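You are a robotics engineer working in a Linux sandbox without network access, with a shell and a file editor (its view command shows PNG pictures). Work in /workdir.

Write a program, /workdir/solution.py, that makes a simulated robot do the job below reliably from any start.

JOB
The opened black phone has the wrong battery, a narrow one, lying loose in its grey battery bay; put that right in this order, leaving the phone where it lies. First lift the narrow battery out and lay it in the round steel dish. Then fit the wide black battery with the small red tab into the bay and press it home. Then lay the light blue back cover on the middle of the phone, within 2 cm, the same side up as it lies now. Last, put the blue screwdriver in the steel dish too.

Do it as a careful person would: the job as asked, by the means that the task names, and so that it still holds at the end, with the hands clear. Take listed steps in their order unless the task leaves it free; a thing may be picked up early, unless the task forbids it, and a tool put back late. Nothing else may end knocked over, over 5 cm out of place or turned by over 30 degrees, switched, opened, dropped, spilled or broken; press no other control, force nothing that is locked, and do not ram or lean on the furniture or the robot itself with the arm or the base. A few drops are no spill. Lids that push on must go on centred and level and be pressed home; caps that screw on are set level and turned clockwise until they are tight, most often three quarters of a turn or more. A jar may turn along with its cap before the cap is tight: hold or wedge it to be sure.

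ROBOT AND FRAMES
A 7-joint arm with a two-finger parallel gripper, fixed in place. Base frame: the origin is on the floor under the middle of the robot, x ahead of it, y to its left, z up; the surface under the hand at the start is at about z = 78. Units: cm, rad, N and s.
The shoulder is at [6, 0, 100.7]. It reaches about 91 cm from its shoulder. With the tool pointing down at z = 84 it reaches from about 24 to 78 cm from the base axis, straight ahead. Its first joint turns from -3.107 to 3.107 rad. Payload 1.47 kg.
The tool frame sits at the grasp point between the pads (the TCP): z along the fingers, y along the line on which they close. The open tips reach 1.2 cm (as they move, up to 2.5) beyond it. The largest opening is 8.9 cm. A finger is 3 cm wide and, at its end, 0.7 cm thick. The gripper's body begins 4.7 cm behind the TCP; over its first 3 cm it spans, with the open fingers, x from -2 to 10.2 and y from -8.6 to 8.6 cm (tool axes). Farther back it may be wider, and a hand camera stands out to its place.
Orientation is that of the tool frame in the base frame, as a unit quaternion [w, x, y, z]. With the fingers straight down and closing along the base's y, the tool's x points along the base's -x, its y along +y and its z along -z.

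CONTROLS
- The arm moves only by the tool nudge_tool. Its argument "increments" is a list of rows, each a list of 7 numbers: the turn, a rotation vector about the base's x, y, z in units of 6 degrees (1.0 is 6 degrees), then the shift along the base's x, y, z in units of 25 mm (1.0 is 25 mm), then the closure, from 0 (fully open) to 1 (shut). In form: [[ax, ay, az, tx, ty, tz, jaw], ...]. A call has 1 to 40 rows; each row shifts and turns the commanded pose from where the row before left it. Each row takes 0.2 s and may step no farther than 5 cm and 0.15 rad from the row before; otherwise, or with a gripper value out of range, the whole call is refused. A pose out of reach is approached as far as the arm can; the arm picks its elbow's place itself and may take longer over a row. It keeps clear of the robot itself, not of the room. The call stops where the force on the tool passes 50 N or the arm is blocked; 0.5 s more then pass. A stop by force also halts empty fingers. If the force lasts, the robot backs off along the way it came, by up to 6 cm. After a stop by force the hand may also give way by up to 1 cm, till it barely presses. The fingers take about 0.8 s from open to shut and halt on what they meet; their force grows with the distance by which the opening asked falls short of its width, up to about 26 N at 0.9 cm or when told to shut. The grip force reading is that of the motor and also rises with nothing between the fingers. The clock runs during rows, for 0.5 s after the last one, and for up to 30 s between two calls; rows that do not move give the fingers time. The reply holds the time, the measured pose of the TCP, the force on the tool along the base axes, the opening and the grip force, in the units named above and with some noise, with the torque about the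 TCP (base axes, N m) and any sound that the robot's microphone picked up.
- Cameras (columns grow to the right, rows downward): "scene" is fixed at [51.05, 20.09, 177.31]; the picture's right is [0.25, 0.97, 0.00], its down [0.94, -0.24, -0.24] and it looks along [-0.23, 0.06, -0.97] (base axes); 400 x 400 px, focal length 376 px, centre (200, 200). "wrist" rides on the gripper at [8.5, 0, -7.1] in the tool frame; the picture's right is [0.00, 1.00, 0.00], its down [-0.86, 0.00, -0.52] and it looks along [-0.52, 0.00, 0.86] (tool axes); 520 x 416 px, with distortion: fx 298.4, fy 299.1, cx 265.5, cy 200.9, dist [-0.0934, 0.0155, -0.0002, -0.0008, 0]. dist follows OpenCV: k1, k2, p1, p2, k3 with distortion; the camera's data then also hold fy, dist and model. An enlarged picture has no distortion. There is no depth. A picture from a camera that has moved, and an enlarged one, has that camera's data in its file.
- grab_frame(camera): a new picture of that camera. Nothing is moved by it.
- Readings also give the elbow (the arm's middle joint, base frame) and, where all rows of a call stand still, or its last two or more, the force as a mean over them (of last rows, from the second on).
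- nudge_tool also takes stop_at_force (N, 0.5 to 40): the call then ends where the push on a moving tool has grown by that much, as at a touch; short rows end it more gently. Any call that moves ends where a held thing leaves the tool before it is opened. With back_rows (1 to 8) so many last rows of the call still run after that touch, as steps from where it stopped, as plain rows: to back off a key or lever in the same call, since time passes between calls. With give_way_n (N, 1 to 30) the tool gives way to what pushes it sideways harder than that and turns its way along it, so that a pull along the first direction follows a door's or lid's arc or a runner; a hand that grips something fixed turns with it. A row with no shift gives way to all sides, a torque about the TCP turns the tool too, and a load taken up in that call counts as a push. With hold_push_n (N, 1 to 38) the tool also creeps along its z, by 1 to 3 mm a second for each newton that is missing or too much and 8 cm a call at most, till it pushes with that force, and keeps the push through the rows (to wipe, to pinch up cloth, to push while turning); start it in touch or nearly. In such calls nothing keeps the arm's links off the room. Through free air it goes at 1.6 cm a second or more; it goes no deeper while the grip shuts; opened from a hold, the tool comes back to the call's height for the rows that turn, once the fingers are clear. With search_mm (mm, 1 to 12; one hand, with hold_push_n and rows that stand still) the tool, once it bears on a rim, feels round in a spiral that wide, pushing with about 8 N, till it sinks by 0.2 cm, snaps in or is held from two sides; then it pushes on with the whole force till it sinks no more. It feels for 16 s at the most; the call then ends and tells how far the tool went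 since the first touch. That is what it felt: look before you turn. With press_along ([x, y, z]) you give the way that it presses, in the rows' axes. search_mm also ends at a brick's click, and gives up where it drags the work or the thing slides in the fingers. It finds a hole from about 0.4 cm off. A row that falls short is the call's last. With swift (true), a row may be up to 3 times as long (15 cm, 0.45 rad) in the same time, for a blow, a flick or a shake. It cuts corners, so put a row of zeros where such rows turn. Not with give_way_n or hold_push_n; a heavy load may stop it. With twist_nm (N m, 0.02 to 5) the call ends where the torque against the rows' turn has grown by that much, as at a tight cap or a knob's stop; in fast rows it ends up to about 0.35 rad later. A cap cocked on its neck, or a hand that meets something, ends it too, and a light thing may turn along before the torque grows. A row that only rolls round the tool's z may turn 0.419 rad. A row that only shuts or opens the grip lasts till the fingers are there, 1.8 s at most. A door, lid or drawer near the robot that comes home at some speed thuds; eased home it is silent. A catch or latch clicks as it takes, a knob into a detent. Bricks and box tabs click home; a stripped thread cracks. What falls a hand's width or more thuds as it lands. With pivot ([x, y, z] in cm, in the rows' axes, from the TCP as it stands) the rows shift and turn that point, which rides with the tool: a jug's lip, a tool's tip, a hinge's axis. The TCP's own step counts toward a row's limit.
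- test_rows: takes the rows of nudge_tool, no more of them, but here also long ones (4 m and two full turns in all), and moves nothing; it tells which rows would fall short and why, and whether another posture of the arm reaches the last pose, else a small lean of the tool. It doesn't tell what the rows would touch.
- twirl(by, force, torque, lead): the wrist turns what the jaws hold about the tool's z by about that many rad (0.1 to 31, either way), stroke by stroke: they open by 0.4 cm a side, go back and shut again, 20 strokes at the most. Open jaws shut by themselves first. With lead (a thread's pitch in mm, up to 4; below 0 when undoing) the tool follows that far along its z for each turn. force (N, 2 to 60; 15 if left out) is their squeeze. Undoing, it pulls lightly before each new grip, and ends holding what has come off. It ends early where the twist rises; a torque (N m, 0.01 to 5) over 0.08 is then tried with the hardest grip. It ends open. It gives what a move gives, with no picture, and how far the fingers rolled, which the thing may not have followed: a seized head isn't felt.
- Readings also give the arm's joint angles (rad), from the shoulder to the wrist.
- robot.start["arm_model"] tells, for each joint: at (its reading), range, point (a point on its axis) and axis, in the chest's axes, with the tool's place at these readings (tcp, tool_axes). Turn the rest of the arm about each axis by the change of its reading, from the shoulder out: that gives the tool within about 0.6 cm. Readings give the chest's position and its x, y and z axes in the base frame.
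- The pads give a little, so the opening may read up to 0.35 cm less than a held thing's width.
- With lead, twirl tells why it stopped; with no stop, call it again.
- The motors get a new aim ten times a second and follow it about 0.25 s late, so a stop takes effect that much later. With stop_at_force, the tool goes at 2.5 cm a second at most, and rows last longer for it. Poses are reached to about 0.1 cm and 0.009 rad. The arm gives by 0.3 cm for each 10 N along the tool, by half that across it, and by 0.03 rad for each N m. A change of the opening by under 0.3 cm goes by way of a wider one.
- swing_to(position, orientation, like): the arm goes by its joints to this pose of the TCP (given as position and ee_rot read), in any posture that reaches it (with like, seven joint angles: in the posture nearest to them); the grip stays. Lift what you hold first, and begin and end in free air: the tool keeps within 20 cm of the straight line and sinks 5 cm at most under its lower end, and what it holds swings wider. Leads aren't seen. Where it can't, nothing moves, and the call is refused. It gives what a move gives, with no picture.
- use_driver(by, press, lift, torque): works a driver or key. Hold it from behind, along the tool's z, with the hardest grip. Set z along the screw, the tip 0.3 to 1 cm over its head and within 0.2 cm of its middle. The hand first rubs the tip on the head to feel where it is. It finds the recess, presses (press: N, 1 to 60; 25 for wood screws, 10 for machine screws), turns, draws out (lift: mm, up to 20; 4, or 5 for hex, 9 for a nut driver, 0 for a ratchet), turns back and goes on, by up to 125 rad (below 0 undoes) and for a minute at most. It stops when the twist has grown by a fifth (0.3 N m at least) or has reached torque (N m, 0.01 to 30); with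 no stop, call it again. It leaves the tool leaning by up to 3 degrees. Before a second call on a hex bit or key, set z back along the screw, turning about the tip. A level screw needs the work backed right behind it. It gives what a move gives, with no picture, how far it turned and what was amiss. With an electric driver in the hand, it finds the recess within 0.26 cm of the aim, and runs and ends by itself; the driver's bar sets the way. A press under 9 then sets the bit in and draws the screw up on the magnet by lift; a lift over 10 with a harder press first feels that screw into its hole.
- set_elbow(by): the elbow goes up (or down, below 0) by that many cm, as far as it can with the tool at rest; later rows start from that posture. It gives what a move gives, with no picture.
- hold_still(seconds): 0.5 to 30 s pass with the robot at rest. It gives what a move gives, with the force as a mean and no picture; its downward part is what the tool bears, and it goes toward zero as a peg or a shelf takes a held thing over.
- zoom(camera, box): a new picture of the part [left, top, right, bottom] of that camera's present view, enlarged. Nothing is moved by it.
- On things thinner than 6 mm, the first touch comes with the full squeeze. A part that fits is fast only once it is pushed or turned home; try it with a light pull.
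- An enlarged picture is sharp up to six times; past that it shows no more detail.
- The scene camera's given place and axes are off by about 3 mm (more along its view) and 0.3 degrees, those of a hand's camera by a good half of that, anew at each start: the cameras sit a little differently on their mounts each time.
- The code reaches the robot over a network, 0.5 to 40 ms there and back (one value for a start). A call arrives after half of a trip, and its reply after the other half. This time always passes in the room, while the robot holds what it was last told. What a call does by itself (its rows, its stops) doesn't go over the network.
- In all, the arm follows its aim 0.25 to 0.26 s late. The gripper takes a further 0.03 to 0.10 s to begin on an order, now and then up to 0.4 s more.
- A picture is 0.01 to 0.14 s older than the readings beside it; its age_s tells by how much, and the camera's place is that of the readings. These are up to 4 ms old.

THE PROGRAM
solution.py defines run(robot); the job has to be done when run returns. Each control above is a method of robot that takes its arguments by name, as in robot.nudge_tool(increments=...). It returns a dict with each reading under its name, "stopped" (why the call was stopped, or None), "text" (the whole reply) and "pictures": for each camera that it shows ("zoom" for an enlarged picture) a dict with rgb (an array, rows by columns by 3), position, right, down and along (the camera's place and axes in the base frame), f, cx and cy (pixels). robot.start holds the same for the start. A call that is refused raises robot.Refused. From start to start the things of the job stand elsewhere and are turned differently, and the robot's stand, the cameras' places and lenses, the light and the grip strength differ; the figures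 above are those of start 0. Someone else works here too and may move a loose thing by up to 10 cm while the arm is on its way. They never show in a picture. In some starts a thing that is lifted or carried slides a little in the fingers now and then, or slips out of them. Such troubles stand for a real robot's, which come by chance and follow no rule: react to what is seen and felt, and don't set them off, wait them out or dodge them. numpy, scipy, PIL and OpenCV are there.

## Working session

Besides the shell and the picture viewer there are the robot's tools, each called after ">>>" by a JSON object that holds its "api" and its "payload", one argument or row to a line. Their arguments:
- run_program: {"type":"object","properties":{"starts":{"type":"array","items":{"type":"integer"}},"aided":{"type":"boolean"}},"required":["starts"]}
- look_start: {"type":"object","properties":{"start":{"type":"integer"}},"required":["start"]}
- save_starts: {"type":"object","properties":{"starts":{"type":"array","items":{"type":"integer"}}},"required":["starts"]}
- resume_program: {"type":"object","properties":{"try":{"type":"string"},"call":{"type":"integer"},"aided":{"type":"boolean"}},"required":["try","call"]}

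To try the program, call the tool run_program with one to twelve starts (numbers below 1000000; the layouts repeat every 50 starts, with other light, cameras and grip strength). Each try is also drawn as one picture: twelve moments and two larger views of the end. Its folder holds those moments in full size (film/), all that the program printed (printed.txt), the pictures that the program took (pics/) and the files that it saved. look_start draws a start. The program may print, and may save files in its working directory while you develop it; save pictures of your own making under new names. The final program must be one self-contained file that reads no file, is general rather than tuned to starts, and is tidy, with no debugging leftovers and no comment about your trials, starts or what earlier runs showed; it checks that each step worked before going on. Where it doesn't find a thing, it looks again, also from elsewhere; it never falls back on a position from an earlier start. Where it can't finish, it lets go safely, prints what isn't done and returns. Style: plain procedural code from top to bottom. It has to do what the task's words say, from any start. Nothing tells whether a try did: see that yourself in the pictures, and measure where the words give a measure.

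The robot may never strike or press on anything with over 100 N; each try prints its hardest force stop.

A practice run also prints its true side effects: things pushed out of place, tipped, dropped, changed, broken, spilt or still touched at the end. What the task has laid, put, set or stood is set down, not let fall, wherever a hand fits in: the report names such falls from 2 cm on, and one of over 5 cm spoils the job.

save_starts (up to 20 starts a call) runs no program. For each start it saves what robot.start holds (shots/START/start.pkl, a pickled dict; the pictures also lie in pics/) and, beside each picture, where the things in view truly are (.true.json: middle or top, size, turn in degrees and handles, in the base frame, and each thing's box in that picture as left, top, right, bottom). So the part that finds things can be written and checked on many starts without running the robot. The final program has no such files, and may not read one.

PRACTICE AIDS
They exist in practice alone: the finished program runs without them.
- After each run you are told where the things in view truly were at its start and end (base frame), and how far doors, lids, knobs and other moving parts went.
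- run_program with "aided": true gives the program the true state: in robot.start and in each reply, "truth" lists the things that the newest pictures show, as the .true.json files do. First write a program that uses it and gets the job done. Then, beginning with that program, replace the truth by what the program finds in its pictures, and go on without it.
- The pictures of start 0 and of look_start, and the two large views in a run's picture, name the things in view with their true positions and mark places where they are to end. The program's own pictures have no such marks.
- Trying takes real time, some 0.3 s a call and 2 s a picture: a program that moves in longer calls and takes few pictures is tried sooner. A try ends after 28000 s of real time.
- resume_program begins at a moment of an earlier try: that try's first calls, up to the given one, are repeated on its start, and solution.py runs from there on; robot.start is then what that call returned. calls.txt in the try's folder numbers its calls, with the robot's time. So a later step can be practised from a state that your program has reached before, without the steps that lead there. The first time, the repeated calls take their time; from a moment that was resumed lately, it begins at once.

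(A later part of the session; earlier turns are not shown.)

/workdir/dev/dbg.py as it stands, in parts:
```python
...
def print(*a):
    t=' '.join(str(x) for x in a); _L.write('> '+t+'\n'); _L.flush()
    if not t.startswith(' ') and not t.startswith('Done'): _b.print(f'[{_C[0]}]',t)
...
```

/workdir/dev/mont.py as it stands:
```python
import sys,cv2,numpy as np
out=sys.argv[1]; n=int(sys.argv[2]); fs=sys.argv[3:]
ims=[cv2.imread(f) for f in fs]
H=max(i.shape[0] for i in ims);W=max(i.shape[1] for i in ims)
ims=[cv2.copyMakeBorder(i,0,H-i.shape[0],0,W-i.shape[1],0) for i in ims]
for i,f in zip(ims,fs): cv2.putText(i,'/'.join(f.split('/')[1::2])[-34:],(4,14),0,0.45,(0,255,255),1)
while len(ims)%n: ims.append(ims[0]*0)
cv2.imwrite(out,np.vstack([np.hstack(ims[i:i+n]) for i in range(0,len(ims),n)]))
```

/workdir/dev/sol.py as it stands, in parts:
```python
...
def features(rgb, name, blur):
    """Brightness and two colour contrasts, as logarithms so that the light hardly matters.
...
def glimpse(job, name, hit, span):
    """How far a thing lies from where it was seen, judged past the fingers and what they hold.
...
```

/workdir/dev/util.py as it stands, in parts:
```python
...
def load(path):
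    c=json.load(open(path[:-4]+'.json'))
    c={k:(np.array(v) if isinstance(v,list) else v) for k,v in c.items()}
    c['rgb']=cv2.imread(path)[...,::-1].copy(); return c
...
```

>>> {"api": "run_program", "payload": {
  "starts": [57,85,137,219,133,305,474,586,613,738]
}}

```text
start 57: the program ran to its end; ended at 387 s after 137 calls; force stops 0; side effects: none; picture: runs/027_start57/film.png
truly, at the start (base frame, cm): thin old battery middle [30.4, 51.6, 78.5], turned -45.0 degrees; steel parts dish middle [47.0, 19.0, 80.1], turned -150.0 degrees; opened phone middle [30.4, 51.6, 78.4], turned -45.0 degrees; phone back cover middle [4.9, 54.7, 78.3], turned -45.0 degrees; blue screwdriver middle [30.0, 28.4, 78.5], turned -124.0 degrees; phone battery middle [35.3, 38.2, 78.2], turned -45.0 degrees; board cover middle [34.0, 55.2, 78.6], turned -45.0 degrees; charging cable middle [44.5, 59.6, 78.2]; tape scrap middle [70.2, 53.6, 78.1], turned -130.0 degrees; rubber band middle [61.2, 61.9, 80.4], turned -17.0 degrees; yellow parts tray middle [63.5, 60.2, 79.0], turned -48.0 degrees; short old battery middle [64.7, 60.2, 79.5], turned -43.0 degrees; spares case middle [68.6, 58.8, 80.5], turned -62.0 degrees; rubber band middle [60.8, 63.1, 80.2], turned -45.0 degrees
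truly, at the end (base frame, cm): thin old battery middle [46.1, 21.0, 78.6], turned -64.0 degrees; steel parts dish middle [47.1, 19.0, 80.1], turned -150.0 degrees; phone back cover middle [30.5, 51.8, 79.1], turned -45.0 degrees; blue screwdriver middle [47.8, 17.9, 78.9], turned -65.0 degrees; charging cable middle [44.5, 59.6, 78.2]; rubber band middle [61.2, 61.9, 80.4], turned -17.0 degrees; label backing strip middle [55.3, 69.9, 78.0]; rubber band middle [60.8, 63.1, 80.2], turned -45.0 degrees; yellow parts tray middle [63.5, 60.2, 79.0], turned -48.0 degrees; short old battery middle [64.7, 60.2, 79.5], turned -43.0 degrees; speaker frame middle [63.8, 63.8, 80.5], turned -17.0 degrees; old toothbrush middle [63.7, 70.2, 79.1], turned -38.0 degrees; spares case middle [68.6, 58.8, 80.5], turned -62.0 degrees; big old battery middle [67.3, 64.3, 80.1], turned -48.0 degrees; tape scrap middle [70.2, 53.6, 78.1], turned -130.0 degrees
truly, parts that move: phone power button slides from 0 (shut) to 1 (open) mm: -0 at the start, -0 to -0 on the way, -0 at the end
Setback: the narrow battery left the fingers
Setback: there was no room for the fingers round the narrow battery
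Done: narrow battery into the dish
Done: wide battery pressed home
Done: cover onto the phone
Done: screwdriver into the dish
Done: cover still on the phone

start 85: the program ran to its end; ended at 319 s after 116 calls; force stops 0; side effects: none; picture: runs/027_start85/film.png
truly, at the start (base frame, cm): thin old battery middle [41.0, 48.1, 78.5], turned -45.0 degrees; steel parts dish middle [68.1, 16.8, 80.1], turned 103.0 degrees; opened phone middle [41.0, 48.1, 78.4], turned -45.0 degrees; phone back cover middle [15.3, 73.8, 78.3], turned -45.0 degrees; blue screwdriver middle [76.6, 36.4, 78.5], turned 75.0 degrees; phone battery middle [45.9, 34.7, 78.2], turned -45.0 degrees
truly, at the end (base frame, cm): thin old battery middle [67.6, 18.9, 78.6], turned -75.0 degrees; steel parts dish middle [68.1, 16.8, 80.1], turned 103.0 degrees; phone back cover middle [40.9, 48.1, 79.1], turned -45.0 degrees; blue screwdriver middle [68.5, 15.5, 78.9], turned 105.0 degrees; charging cable middle [55.1, 56.1, 78.2]; label backing strip middle [65.9, 66.4, 78.0]; rubber band middle [71.8, 58.3, 80.4], turned -17.0 degrees; rubber band middle [71.4, 59.6, 80.2], turned -45.0 degrees; yellow parts tray middle [74.1, 56.7, 79.0], turned -48.0 degrees; speaker frame middle [74.4, 60.2, 80.5], turned -17.0 degrees; short old battery middle [75.3, 56.6, 79.5], turned -43.0 degrees; plastic pry tool middle [72.8, 65.6, 78.8], turned -25.0 degrees; old toothbrush middle [74.3, 66.7, 79.1], turned -38.0 degrees; tape scrap middle [34.6, 85.5, 78.8], turned -63.0 degrees; shield can middle [37.8, 86.0, 78.4], turned -71.0 degrees; spares case middle [79.2, 55.3, 80.5], turned -62.0 degrees
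truly, parts that move: charger switch turns from -9 (shut) to 9 (open) degrees: -9 at the start, -9 to -9 on the way, -9 at the end; phone power button slides from 0 (shut) to 1 (open) mm: -0 at the start, -0 to -0 on the way, -0 at the end
Done: narrow battery into the dish
Done: wide battery pressed home
Done: cover onto the phone
Done: screwdriver into the dish
Done: cover still on the phone

start 137: the program ran to its end; ended at 347 s after 120 calls; force stops 0; side effects: none; picture: runs/027_start137/film.png
truly, at the start (base frame, cm): thin old battery middle [33.9, 55.1, 78.5], turned -45.0 degrees; steel parts dish middle [61.6, 22.7, 80.1], turned 176.0 degrees; opened phone middle [33.9, 55.2, 78.4], turned -45.0 degrees; phone back cover middle [4.8, 80.7, 78.3], turned -45.0 degrees; blue screwdriver middle [39.4, 64.9, 78.5], turned -137.0 degrees; phone battery middle [38.9, 41.7, 78.2], turned -45.0 degrees; phone power button middle [37.4, 53.4, 78.4], slid to -0.0 (shut 0.0, open 0.1); board cover middle [37.5, 58.8, 78.6], turned -45.0 degrees; charging cable middle [48.0, 63.1, 78.2]
truly, at the end (base frame, cm): thin old battery middle [60.6, 24.8, 78.6], turned -68.0 degrees; steel parts dish middle [61.6, 22.7, 80.1], turned 176.0 degrees; phone back cover middle [33.9, 55.2, 79.1], turned -45.0 degrees; blue screwdriver middle [62.2, 21.7, 78.9], turned 112.0 degrees; charging cable middle [48.0, 63.1, 78.2]; label backing strip middle [58.8, 73.4, 78.0]; yellow parts tray middle [67.0, 63.8, 79.0], turned -48.0 degrees; short old battery middle [68.3, 63.7, 79.5], turned -43.0 degrees; speaker frame middle [67.4, 67.3, 80.5], turned -17.0 degrees; plastic pry tool middle [65.7, 72.7, 78.8], turned -25.0 degrees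; old toothbrush middle [67.3, 73.8, 79.1], turned -38.0 degrees; spares case middle [72.1, 62.3, 80.5], turned -62.0 degrees; tape scrap middle [27.5, 92.5, 78.8], turned -64.0 degrees; big old battery middle [70.9, 67.8, 80.1], turned -48.0 degrees; shield can middle [30.7, 93.0, 78.4], turned -71.0 degrees; white backing plate middle [71.4, 68.8, 81.1], turned 3.0 degrees
truly, parts that move: phone power button slides from 0 (shut) to 1 (open) mm: -0 at the start, -0 to -0 on the way, -0 at the end; charger switch turns from -9 (shut) to 9 (open) degrees: -9 at the start, -9 to -9 on the way, -9 at the end
Done: narrow battery into the dish
Done: wide battery pressed home
Done: cover onto the phone
Done: screwdriver into the dish
Done: cover still on the phone

start 219: the program ran to its end; ended at 401 s after 137 calls; force stops 0; side effects: none; picture: runs/027_start219/film.png
truly, at the start (base frame, cm): thin old battery middle [37.4, 44.5, 78.5], turned -45.0 degrees; steel parts dish middle [57.9, 7.3, 80.1], turned -112.0 degrees; opened phone middle [37.5, 44.6, 78.4], turned -45.0 degrees; phone back cover middle [29.7, 29.0, 78.3], turned -45.0 degrees; blue screwdriver middle [62.3, 39.1, 78.5], turned 16.0 degrees; phone battery middle [42.4, 31.1, 78.2], turned -45.0 degrees
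truly, at the end (base frame, cm): thin old battery middle [57.4, 9.3, 78.6], turned -83.0 degrees; steel parts dish middle [57.9, 7.2, 80.1], turned -112.0 degrees; opened phone middle [37.5, 44.6, 78.4], turned -45.0 degrees; phone back cover middle [37.3, 44.5, 79.1], turned -45.0 degrees; blue screwdriver middle [58.2, 5.9, 78.9], turned -84.0 degrees; charging cable middle [51.6, 52.5, 78.2]; yellow parts tray middle [70.5, 53.1, 79.0], turned -48.0 degrees; short old battery middle [71.8, 53.1, 79.5], turned -43.0 degrees; spares case middle [75.7, 51.7, 80.4], turned -62.0 degrees
truly, parts that move: phone power button slides from 0 (shut) to 1 (open) mm: -0 at the start, -0 to -0 on the way, -0 at the end
Done: narrow battery into the dish
Setback: the wide battery left the fingers
Setback: there was no room for the fingers round the wide battery
Done: wide battery pressed home
Done: cover onto the phone
Done: screwdriver into the dish
Done: cover still on the phone

start 133: the program ran to its end; ended at 392 s after 128 calls; force stops 0; side effects: none; picture: runs/027_start133/film.png
truly, at the start (base frame, cm): thin old battery middle [37.4, 51.6, 78.5], turned -45.0 degrees; steel parts dish middle [48.7, 24.6, 80.1], turned -48.0 degrees; opened phone middle [37.5, 51.6, 78.4], turned -45.0 degrees; phone back cover middle [21.1, 53.3, 78.3], turned -45.0 degrees; blue screwdriver middle [32.3, 35.6, 78.5], turned -101.0 degrees; phone battery middle [42.4, 38.2, 78.2], turned -45.0 degrees
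truly, at the end (base frame, cm): thin old battery middle [47.7, 26.5, 78.6], turned -60.0 degrees; steel parts dish middle [48.7, 24.6, 80.1], turned -48.0 degrees; opened phone middle [37.5, 51.8, 78.4], turned -45.0 degrees; phone back cover middle [37.5, 51.3, 79.1], turned -46.0 degrees; blue screwdriver middle [49.4, 23.3, 78.9], turned -60.0 degrees; charging cable middle [51.6, 59.6, 78.2]; yellow parts tray middle [70.5, 60.2, 79.0], turned -48.0 degrees
truly, parts that move: phone power button slides from 0 (shut) to 1 (open) mm: -0 at the start, -0 to -0 on the way, -0 at the end
Done: narrow battery into the dish
Done: wide battery pressed home
Setback: the cover left the fingers
Done: cover onto the phone
Setback: the screwdriver seems to have moved
Done: screwdriver into the dish
Done: cover still on the phone

start 305: the program ran to its end; ended at 457 s after 166 calls; force stops 0; side effects: dish was pushed out of place; picture: runs/027_start305/film.png
truly, at the start (base frame, cm): thin old battery middle [33.9, 48.1, 78.5], turned -45.0 degrees; steel parts dish middle [60.4, 19.1, 80.1], turned -57.0 degrees; opened phone middle [33.9, 48.1, 78.4], turned -45.0 degrees; phone back cover middle [10.4, 62.5, 78.3], turned -45.0 degrees; blue screwdriver middle [26.8, 54.3, 78.5], turned 1.0 degrees; board cover middle [37.5, 51.7, 78.6], turned -45.0 degrees; phone battery middle [38.9, 34.7, 78.2], turned -45.0 degrees
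truly, at the end (base frame, cm): thin old battery middle [69.8, 7.4, 78.6], turned -99.0 degrees; steel parts dish middle [69.4, 4.6, 80.1], turned -85.0 degrees; phone back cover middle [33.7, 48.0, 79.1], turned -45.0 degrees; blue screwdriver middle [69.5, 4.5, 78.9], turned -86.0 degrees; charging cable middle [48.0, 56.1, 78.2]; rubber band middle [64.7, 58.3, 80.4], turned -17.0 degrees; label backing strip middle [58.8, 66.4, 78.0]; rubber band middle [64.3, 59.6, 80.2], turned -45.0 degrees; yellow parts tray middle [67.0, 56.7, 79.0], turned -48.0 degrees; short old battery middle [68.3, 56.6, 79.5], turned -43.0 degrees; speaker frame middle [67.4, 60.2, 80.5], turned -17.0 degrees; flex cable middle [65.4, 65.5, 79.1], turned -48.0 degrees; plastic pry tool middle [65.7, 65.6, 78.8], turned -25.0 degrees; old toothbrush middle [67.3, 66.7, 79.1], turned -38.0 degrees; spares case middle [72.1, 55.2, 80.5], turned -62.0 degrees; big old battery middle [70.9, 60.7, 80.1], turned -48.0 degrees
truly, parts that move: phone power button slides from 0 (shut) to 1 (open) mm: -0 at the start, -0 to -0 on the way, -0 at the end
Done: narrow battery into the dish
Done: wide battery pressed home
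Done: cover onto the phone
Setback: the screwdriver left the fingers
Setback: the dish is no longer where it was
Setback: the screwdriver seems to have moved
Done: screwdriver into the dish
Done: cover still on the phone

start 474: the program ran to its end; ended at 343 s after 115 calls; force stops 0; side effects: none; picture: runs/027_start474/film.png
truly, at the start (base frame, cm): thin old battery middle [30.4, 44.5, 78.5], turned -45.0 degrees; steel parts dish middle [52.2, 18.1, 80.1], turned 45.0 degrees; opened phone middle [30.4, 44.6, 78.4], turned -45.0 degrees; phone back cover middle [21.7, 30.3, 78.3], turned -45.0 degrees; blue screwdriver middle [35.2, 57.5, 78.5], turned 156.0 degrees; phone battery middle [35.3, 31.1, 78.2], turned -45.0 degrees
truly, at the end (base frame, cm): thin old battery middle [51.6, 20.0, 78.6], turned -69.0 degrees; steel parts dish middle [52.3, 18.0, 80.1], turned 45.0 degrees; phone back cover middle [30.3, 44.3, 79.1], turned -45.0 degrees; blue screwdriver middle [52.7, 16.6, 78.9], turned 111.0 degrees; charging cable middle [44.5, 52.5, 78.2]; rubber band middle [61.2, 54.8, 80.4], turned -17.0 degrees; label backing strip middle [55.3, 62.8, 78.0]; rubber band middle [60.8, 56.0, 80.2], turned -45.0 degrees; yellow parts tray middle [63.5, 53.1, 79.0], turned -48.0 degrees; short old battery middle [64.7, 53.1, 79.5], turned -43.0 degrees; speaker frame middle [63.8, 56.7, 80.5], turned -17.0 degrees; flex cable middle [61.9, 62.0, 79.1], turned -48.0 degrees; plastic pry tool middle [62.2, 62.1, 78.8], turned -25.0 degrees; old toothbrush middle [63.7, 63.2, 79.1], turned -38.0 degrees; spares case middle [68.6, 51.7, 80.5], turned -62.0 degrees; tape scrap middle [24.0, 82.0, 78.8], turned -63.0 degrees
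truly, parts that move: charger switch turns from -9 (shut) to 9 (open) degrees: -9 at the start, -9 to -9 on the way, -9 at the end; phone power button slides from 0 (shut) to 1 (open) mm: -0 at the start, -0 to -0 on the way, -0 at the end
Done: narrow battery into the dish
Done: wide battery pressed home
Done: cover onto the phone
Done: screwdriver into the dish
Done: cover still on the phone

start 586: the program ran to its end; ended at 533 s after 190 calls; force stops 0; side effects: none; picture: runs/027_start586/film.png
truly, at the start (base frame, cm): thin old battery middle [41.0, 48.1, 78.5], turned -45.0 degrees; steel parts dish middle [59.7, 9.9, 80.1], turned -36.0 degrees; opened phone middle [41.0, 48.1, 78.4], turned -45.0 degrees; phone back cover middle [18.6, 54.9, 78.3], turned -45.0 degrees; blue screwdriver middle [63.6, 38.5, 78.5], turned 55.0 degrees; phone battery middle [45.9, 34.7, 78.2], turned -45.0 degrees; phone power button middle [44.5, 46.3, 78.4], slid to -0.0 (shut 0.0, open 0.1); board cover middle [44.6, 51.7, 78.6], turned -45.0 degrees; charging cable middle [55.1, 56.1, 78.2]
truly, at the end (base frame, cm): thin old battery middle [59.3, 12.1, 78.6], turned -80.0 degrees; steel parts dish middle [59.7, 10.1, 80.1], turned -36.0 degrees; phone back cover middle [41.1, 48.2, 79.1], turned -45.0 degrees; blue screwdriver middle [59.8, 8.6, 78.9], turned -79.0 degrees; charging cable middle [55.1, 56.1, 78.2]; yellow parts tray middle [74.1, 56.7, 79.0], turned -48.0 degrees
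truly, parts that move: phone power button slides from 0 (shut) to 1 (open) mm: -0 at the start, -0 to -0 on the way, -0 at the end
Setback: the narrow battery left the fingers
Setback: there was no room for the fingers round the narrow battery
Done: narrow battery into the dish
Setback: the wide battery left the fingers
Done: wide battery pressed home
Done: cover onto the phone
Setback: a move ended early: stopped in row 2: the held thing left the tool; the commanded pose is now the measured one
Done: screwdriver into the dish
Done: cover still on the phone

start 613: the program ran to its end; ended at 337 s after 117 calls; force stops 0; side effects: none; picture: runs/027_start613/film.png
truly, at the start (base frame, cm): thin old battery middle [33.9, 48.1, 78.5], turned -45.0 degrees; steel parts dish middle [62.8, 10.2, 80.1], turned -124.0 degrees; opened phone middle [33.9, 48.1, 78.4], turned -45.0 degrees; phone back cover middle [11.4, 67.0, 78.3], turned -45.0 degrees; blue screwdriver middle [43.9, 55.6, 78.5], turned 72.0 degrees; usb plug middle [19.8, 78.6, 110.0], turned 153.0 degrees; earbud middle [22.1, 79.3, 112.1], turned 175.0 degrees
truly, at the end (base frame, cm): thin old battery middle [62.5, 12.3, 78.6], turned -80.0 degrees; steel parts dish middle [62.8, 10.2, 80.1], turned -124.0 degrees; phone back cover middle [33.8, 48.1, 79.1], turned -45.0 degrees; blue screwdriver middle [63.2, 8.8, 78.9], turned 102.0 degrees; charging cable middle [48.0, 56.1, 78.2]; label backing strip middle [58.8, 66.4, 78.0]; usb plug middle [19.8, 78.6, 110.0], turned 153.0 degrees; earbud middle [22.1, 79.3, 112.1], turned 175.0 degrees; yellow parts tray middle [67.0, 56.7, 79.0], turned -48.0 degrees; short old battery middle [68.3, 56.6, 79.5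], turned -43.0 degrees; speaker frame middle [67.4, 60.2, 80.5], turned -19.0 degrees; plastic pry tool middle [65.7, 65.6, 78.8], turned -25.0 degrees; neckband pod middle [18.7, 84.5, 105.9], turned -174.0 degrees; old toothbrush middle [67.3, 66.7, 79.1], turned -38.0 degrees; spares case middle [72.2, 55.2, 80.4], turned -62.0 degrees; shield can middle [30.7, 86.0, 78.4], turned -71.0 degrees
truly, parts that move: charger switch turns from -9 (shut) to 9 (open) degrees: -9 at the start, -9 to -9 on the way, -9 at the end; phone power button slides from 0 (shut) to 1 (open) mm: -0 at the start, -0 to -0 on the way, -0 at the end
Done: narrow battery into the dish
Done: wide battery pressed home
Done: cover onto the phone
Done: screwdriver into the dish
Done: cover still on the phone

start 738: the program ran to its end; ended at 348 s after 114 calls; force stops 0; side effects: none; picture: runs/027_start738/film.png
truly, at the start (base frame, cm): thin old battery middle [33.9, 48.1, 78.5], turned -45.0 degrees; steel parts dish middle [54.9, 21.5, 80.1], turned 109.0 degrees; opened phone middle [33.9, 48.1, 78.4], turned -45.0 degrees; phone back cover middle [8.3, 54.6, 78.3], turned -45.0 degrees; blue screwdriver middle [51.7, 45.8, 78.5], turned -136.0 degrees; board cover middle [37.6, 51.7, 78.6], turned -45.0 degrees
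truly, at the end (base frame, cm): thin old battery middle [54.0, 23.3, 78.6], turned -66.0 degrees; steel parts dish middle [54.9, 21.3, 80.1], turned 109.0 degrees; phone back cover middle [34.0, 48.0, 79.1], turned -45.0 degrees; blue screwdriver middle [55.4, 20.0, 78.9], turned 113.0 degrees; charging cable middle [48.0, 56.0, 78.2]; rubber band middle [64.7, 58.3, 80.4], turned -17.0 degrees; label backing strip middle [58.8, 66.3, 78.0]; rubber band middle [64.4, 59.5, 80.2], turned -45.0 degrees; yellow parts tray middle [67.0, 56.7, 79.0], turned -48.0 degrees; short old battery middle [68.3, 56.6, 79.5], turned -43.0 degrees; speaker frame middle [67.4, 60.2, 80.5], turned -17.0 degrees; plastic pry tool middle [65.8, 65.6, 78.8], turned -25.0 degrees; old toothbrush middle [67.3, 66.7, 79.1], turned -38.0 degrees; spares case middle [72.1, 55.2, 80.5], turned -62.0 degrees; tape scrap middle [27.5, 85.4, 78.7], turned -65.0 degrees; shield can middle [30.7, 85.9, 78.4], turned -71.0 degrees
truly, parts that move: phone power button slides from 0 (shut) to 1 (open) mm: -0 at the start, -0 to -0 on the way, -0 at the end
Done: narrow battery into the dish
Done: wide battery pressed home
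Done: cover onto the phone
Done: screwdriver into the dish
Done: cover still on the phone
```

```bash
cd /workdir; ls runs/027_start305 runs/027_start305/film; tail -75 runs/027_start305/calls.txt | cut -c1-220
```

```text
runs/027_start305:
calls.txt
film
film.png
pics
printed.txt
solution.py

runs/027_start305/film:
00_0s.png
01_50s.png
02_82s.png
03_107s.png
04_140s.png
05_170s.png
06_192s.png
07_231s.png
08_281s.png
09_333s.png
10_393s.png
11_457s.png
92 276.3 s nudge_tool
93 279.2 s nudge_tool
94 279.2 s zoom
95 280.6 s nudge_tool
96 280.6 s zoom
97 294.0 s nudge_tool
98 294.1 s zoom
99 298.1 s nudge_tool
100 298.1 s zoom
101 304.2 s nudge_tool
102 304.2 s zoom
103 311.9 s nudge_tool
104 313.6 s nudge_tool
105 315.5 s nudge_tool
106 316.4 s nudge_tool
107 316.5 s grab_frame
108 323.1 s nudge_tool
109 325.1 s nudge_tool
110 326.6 s nudge_tool
111 329.9 s nudge_tool
112 329.9 s grab_frame
113 331.5 s nudge_tool
114 331.5 s grab_frame
115 333.2 s nudge_tool
116 333.2 s grab_frame
117 337.6 s nudge_tool
118 340.1 s nudge_tool
119 341.2 s nudge_tool
120 343.4 s nudge_tool
121 344.7 s nudge_tool
122 345.8 s nudge_tool
123 347.1 s nudge_tool
124 351.1 s nudge_tool
125 351.1 s zoom
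126 352.6 s nudge_tool
127 352.6 s zoom
128 355.1 s nudge_tool
129 355.1 s zoom
130 362.7 s nudge_tool
131 362.7 s zoom
132 369.5 s nudge_tool
133 371.2 s nudge_tool
134 373.1 s nudge_tool
135 374.0 s nudge_tool
136 374.0 s grab_frame
137 375.5 s nudge_tool
138 376.6 s nudge_tool
139 378.0 s nudge_tool
140 382.1 s nudge_tool
141 382.1 s zoom
142 384.7 s nudge_tool
143 384.7 s zoom
144 393.3 s nudge_tool
145 393.3 s zoom
146 399.9 s nudge_tool
147 400.0 s zoom
148 407.8 s nudge_tool
149 409.5 s nudge_tool
150 411.4 s nudge_tool
151 411.4 s grab_frame
152 418.3 s nudge_tool
153 420.2 s nudge_tool
154 421.7 s nudge_tool
155 427.1 s nudge_tool
156 427.1 s grab_frame
157 429.4 s nudge_tool
158 430.5 s nudge_tool
159 432.9 s nudge_tool
160 434.3 s nudge_tool
161 435.8 s nudge_tool
162 438.1 s nudge_tool
163 438.1 s zoom
164 454.1 s nudge_tool
165 454.1 s zoom
166 457.0 s nudge_tool
```

View /workdir/runs/027_start305/film.png

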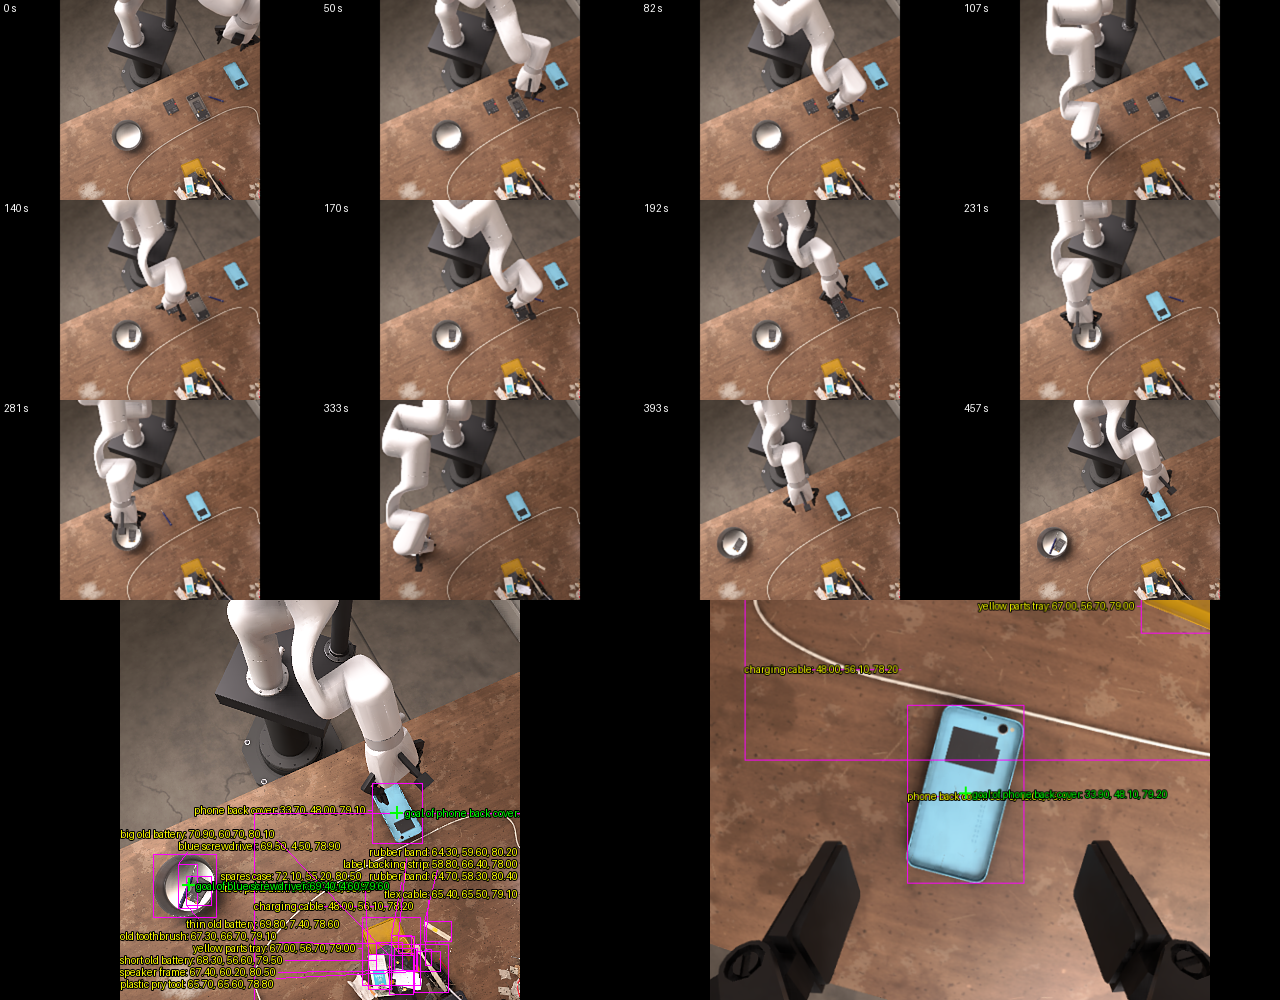

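```bash
cd /workdir; ls runs/027_start305/pics | grep png | tail -28 | tr '\n' ' '
```

```text
088_wrist.png 095_zoom.png 098_zoom.png 100_zoom.png 103_zoom.png 107_wrist.png 116_zoom.png 119_zoom.png 121_zoom.png 124_zoom.png 126_zoom.png 132_wrist.png 137_wrist.png 139_wrist.png 142_wrist.png 152_zoom.png 154_zoom.png 156_zoom.png 158_zoom.png 164_wrist.png 169_zoom.png 171_zoom.png 174_zoom.png 176_zoom.png 180_wrist.png 186_wrist.png 193_zoom.png 196_zoom.png 
```

```bash
cd /workdir; P=runs/027_start305/pics; python3 dev/mont.py dev/m0.png 3 $P/107_wrist.png $P/126_zoom.png $P/132_wrist.png $P/137_wrist.png $P/139_wrist.png $P/142_wrist.png; for n in 132 137 139 142; do python3 -c "
import json;d=json.load(open('$P/${n}_wrist.json'));print(d['position'],d['along'])"; done
```

```text
[51.3, 42.21, 89.87] [-0.3197, -0.4118, -0.8534]
[70.75, 21.31, 92.6] [-0.482, -0.1712, -0.8593]
[73.5, 18.45, 92.48] [-0.4886, -0.1708, -0.8556]
[76.07, 15.14, 92.5] [-0.4887, -0.1707, -0.8556]
```

View /workdir/dev/m0.png

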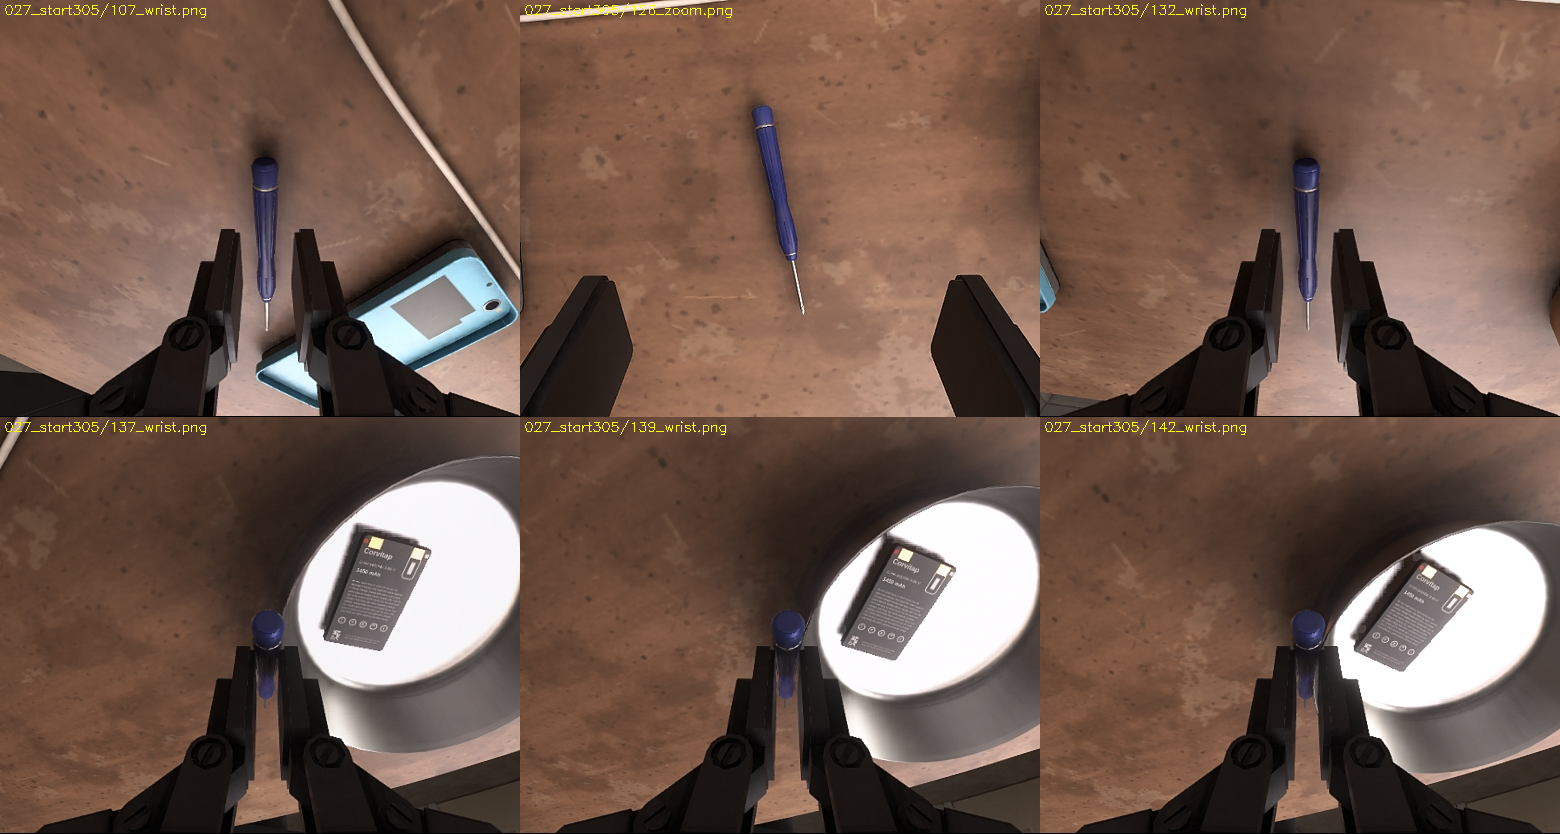

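```bash
cd /workdir; python3 - <<'E'
import glob,re,collections,ast
R=collections.defaultdict(list)
for f in sorted(glob.glob('runs/0[12][0-9]_*/log.txt')):
    if f<'runs/016': continue
    for l in open(f):
        m=re.search(r'let go (.*?) \[.*\(\[(.*?)\], (\d+)\)',l)
        if m: R[m[1]].append((float(m[2].split(',')[2]),int(m[3]),f[5:-8]))
for k,v in R.items():
    print(k,len(v),'z',sorted(collections.Counter(a for a,b,c in v).items()))
    print('   tilt',sorted(collections.Counter(b for a,b,c in v).items()))
E
grep -n "" runs/027_start586/calls.txt | sed -n '150,190p' | tr '\n' ';' | cut -c1-1200; ls runs/027_start586/pics | grep png | tail -14 | tr '\n' ' '
```

```text
narrow battery 43 z [(78.6, 42), (78.7, 1)]
   tilt [(0, 42), (180, 1)]
cover 52 z [(79.0, 1), (79.1, 43), (79.2, 3), (79.3, 3), (79.4, 2)]
   tilt [(0, 41), (1, 3), (2, 3), (3, 2), (5, 2), (11, 1)]
screwdriver 43 z [(78.9, 40), (79.0, 2), (79.1, 1)]
   tilt [(1, 19), (2, 8), (4, 1), (25, 1), (45, 2), (47, 1), (49, 1), (88, 1), (90, 4), (92, 1), (135, 1), (174, 1), (179, 2)]
wide battery 36 z [(78.9, 36)]
   tilt [(0, 35), (1, 1)]
150:150 416.4 s nudge_tool;151:151 417.7 s nudge_tool;152:152 421.6 s nudge_tool;153:153 421.7 s zoom;154:154 423.0 s nudge_tool;155:155 423.0 s zoom;156:156 438.0 s nudge_tool;157:157 438.1 s zoom;158:158 443.7 s nudge_tool;159:159 443.8 s zoom;160:160 453.2 s nudge_tool;161:161 455.1 s nudge_tool;162:162 457.9 s nudge_tool;163:163 465.4 s nudge_tool;164:164 469.1 s nudge_tool;165:165 470.2 s nudge_tool;166:166 471.3 s nudge_tool;167:167 476.3 s nudge_tool;168:168 476.3 s zoom;169:169 485.3 s nudge_tool;170:170 487.0 s nudge_tool;171:171 488.9 s nudge_tool;172:172 489.9 s nudge_tool;173:173 490.8 s nudge_tool;174:174 491.7 s nudge_tool;175:175 491.8 s grab_frame;176:176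 498.7 s nudge_tool;177:177 500.6 s nudge_tool;178:178 502.1 s nudge_tool;179:179 506.3 s nudge_tool;180:180 506.3 s grab_frame;181:181 508.8 s nudge_tool;182:182 509.9 s nudge_tool;183:183 513.0 s nudge_tool;184:184 514.3 s nudge_tool;185:185 515.9 s nudge_tool;186:186 518.2 s nudge_tool;187:187 518.2 s zoom;188:188 529.9 s nudge_tool;189:189 529.9 s zoom;190:190 533.0 s nudge_tool;
156_wrist.png 166_zoom.png 168_zoom.png 170_zoom.png 173_zoom.png 184_zoom.png 186_zoom.png 189_zoom.png 191_zoom.png 201_zoom.png 209_wrist.png 214_wrist.png 222_zoom.png 224_zoom.png 
```

```bash
cd /workdir; cat > dev/g15.py <<'E'
import glob,pickle,numpy as np,cv2,sys
for nm,out,(w0,w1,h0,h1) in (('screwdriver','m1',(235,300,120,320)),('narrow battery','m2',(195,340,150,310))):
    ims=[]
    for f in sorted(glob.glob('runs/0*/glimpse.pkl')):
        for g in pickle.load(open(f,'rb')):
            if g['name']=='dish' and g['held'] and g['held']['name']==nm:
                im=np.ascontiguousarray(g['pic']['rgb'][h0:h1,w0:w1,::-1]); cv2.putText(im,f[6:-12].replace('_start','/'),(1,10),0,0.35,(0,0,255),1); ims.append(im)
    n=1500//(w1-w0); ims=ims[-3*n:] if nm=='screwdriver' else ims[-5*n:]
    while len(ims)%n: ims.append(ims[0]*0)
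    cv2.imwrite(f'dev/{out}.png',np.vstack([np.hstack(ims[i:i+n]) for i in range(0,len(ims),n)])); print(len(ims))
E
python3 dev/g15.py
```

```text
46
50
```

View /workdir/dev/m1.png

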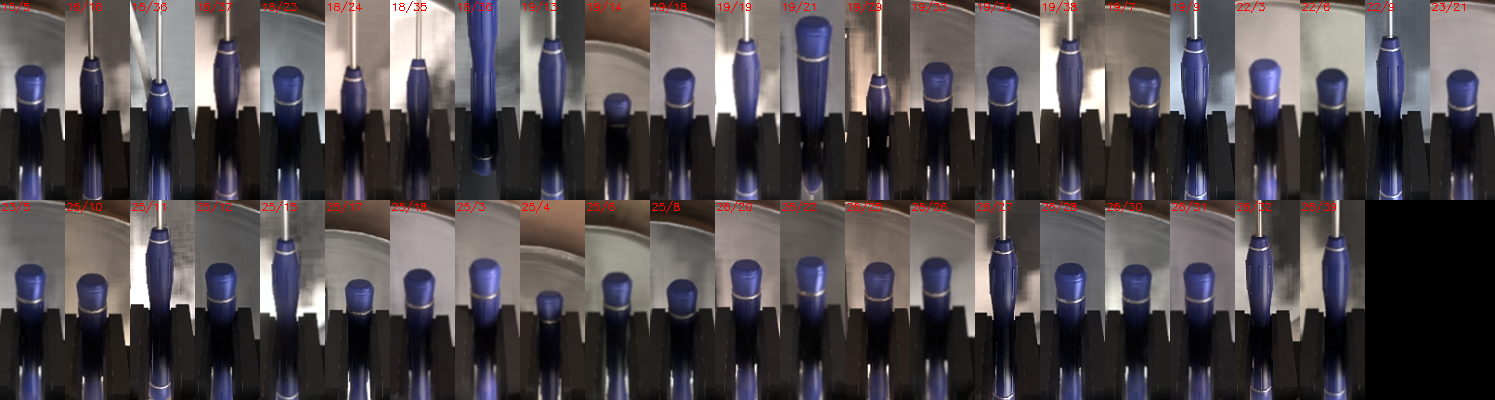

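View /workdir/dev/m2.png

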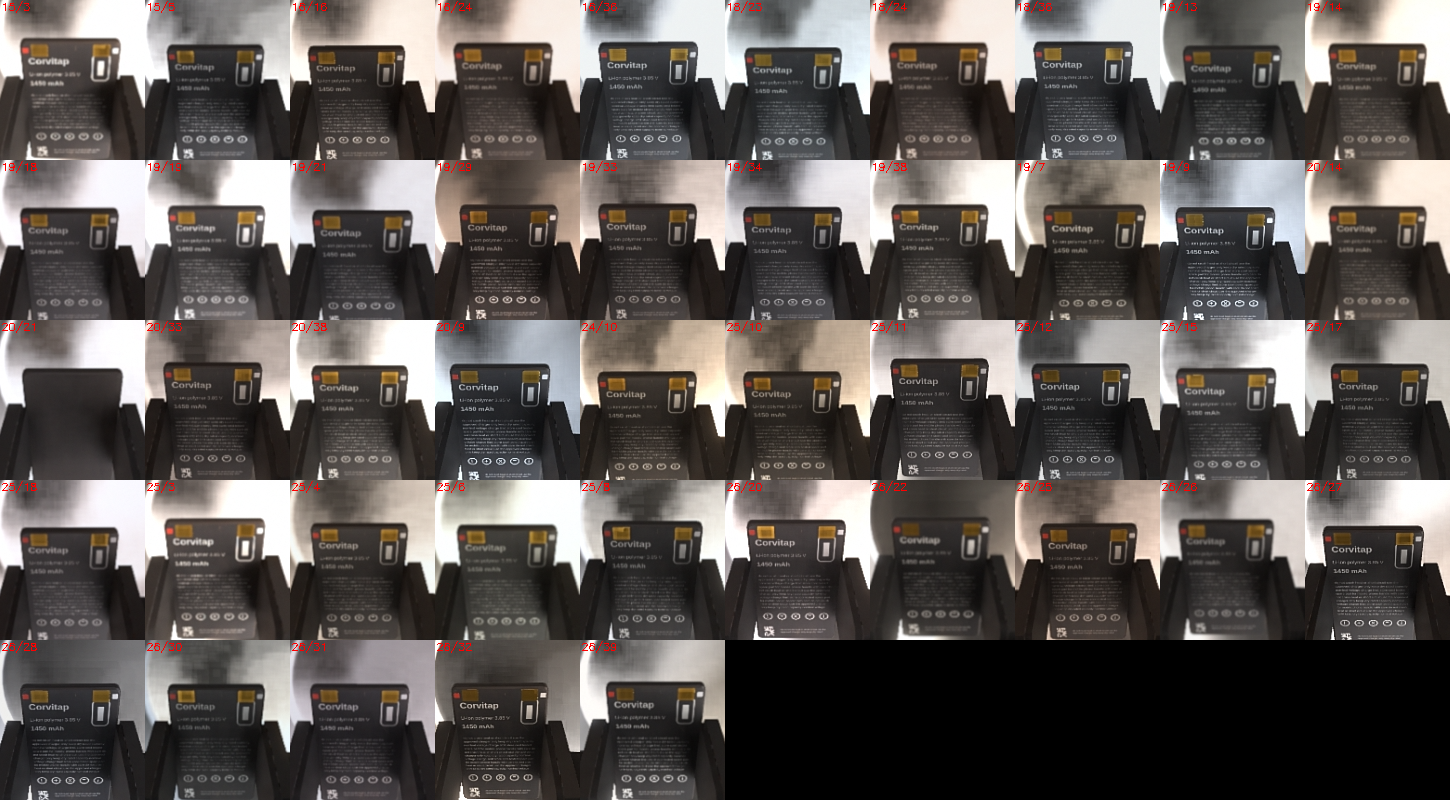

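```bash
cd /workdir; cat > dev/g16.py <<'E'
import glob,pickle,numpy as np,cv2,sys,json
sys.path.insert(0,'dev'); from sol import *
P=[]
for f in sorted(glob.glob('runs/0*/glimpse.pkl')):
    for g in pickle.load(open(f,'rb')):
        if g['name']=='dish' and g['held'] and g['held']['name']=='screwdriver': P.append((f[6:-12].replace('_start','/'),g['pic']))
for n in (137,186):
    d=json.load(open(f'runs/027_start305/pics/{n}_wrist.json')); d['rgb']=cv2.imread(f'runs/027_start305/pics/{n}_wrist.png')[...,::-1]; P.append((f'305/{n}',d))
ims=[]
for t,p in P[-25:]:
    F=features(p['rgb'],'held',1.5); c=int(p['cx']); g=F[...,2]-np.median(F[...,2])
    prof=g[:,c-10:c+11].min(axis=1)
    im=np.zeros((416,60,3),np.uint8); im[:,:30]=np.clip(p['rgb'][:,c-15:c+15,::-1]*1.3,0,255)
    for r,v in enumerate(prof): im[r,30:30+int(np.clip(-v*30,0,29))]=255
    im[:,39]=(0,0,255); cv2.putText(im,t,(1,10),0,0.35,(0,255,255),1); ims.append(im)
cv2.imwrite('dev/m1.png',np.hstack(ims))
E
python3 dev/g16.py
```

```text
(no output)
```

View /workdir/dev/m1.png

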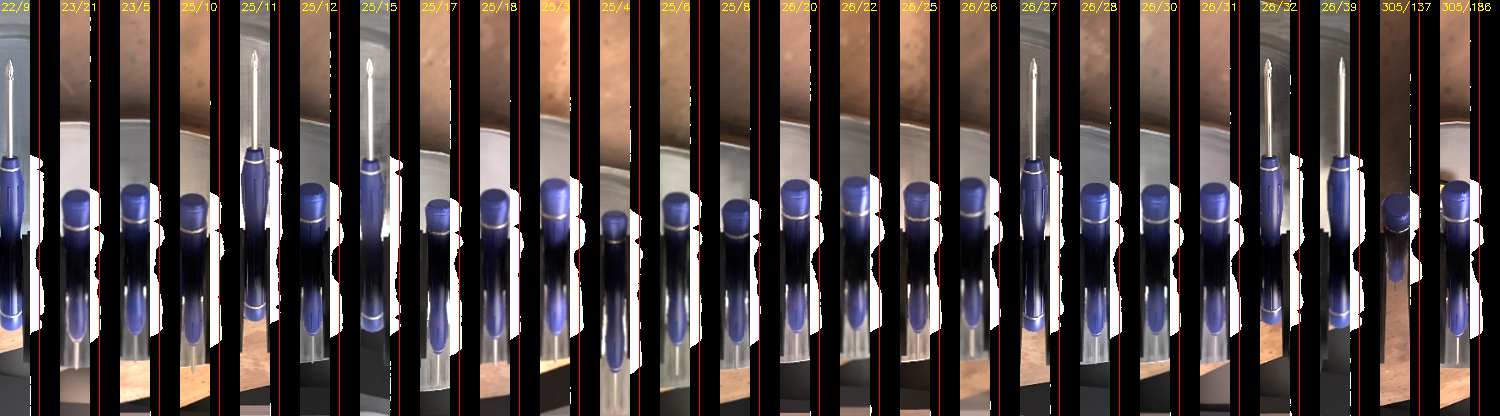

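```bash
cd /workdir; python3 - <<'E'
import glob,re,numpy as np
V=[]
for f in sorted(glob.glob('runs/0[12][0-9]_*/log.txt')):
    if f<'runs/016': continue
    for l in open(f):
        m=re.search(r'glimpse dish (None|\[.*\]) (.*)',l)
        if m:
            if m[1]=='None': print(f,l.strip()); continue
            s=np.linalg.norm(eval(m[1])); V.append((round(float(s),2),float(m[2]),f[5:-8]))
print(len(V),sorted(V)[-8:],sorted(v[1] for v in V)[:8])
E
```

```text
86 [(0.32, 0.92, '025_start3'), (0.32, 0.92, '025_start3'), (0.36, 0.93, '023_start21'), (0.36, 0.94, '025_start10'), (0.36, 0.96, '025_start15'), (0.41, 0.91, '019_start21'), (0.45, 0.91, '019_start9'), (0.45, 0.91, '025_start12')] [0.8, 0.81, 0.82, 0.83, 0.84, 0.84, 0.85, 0.85]
```

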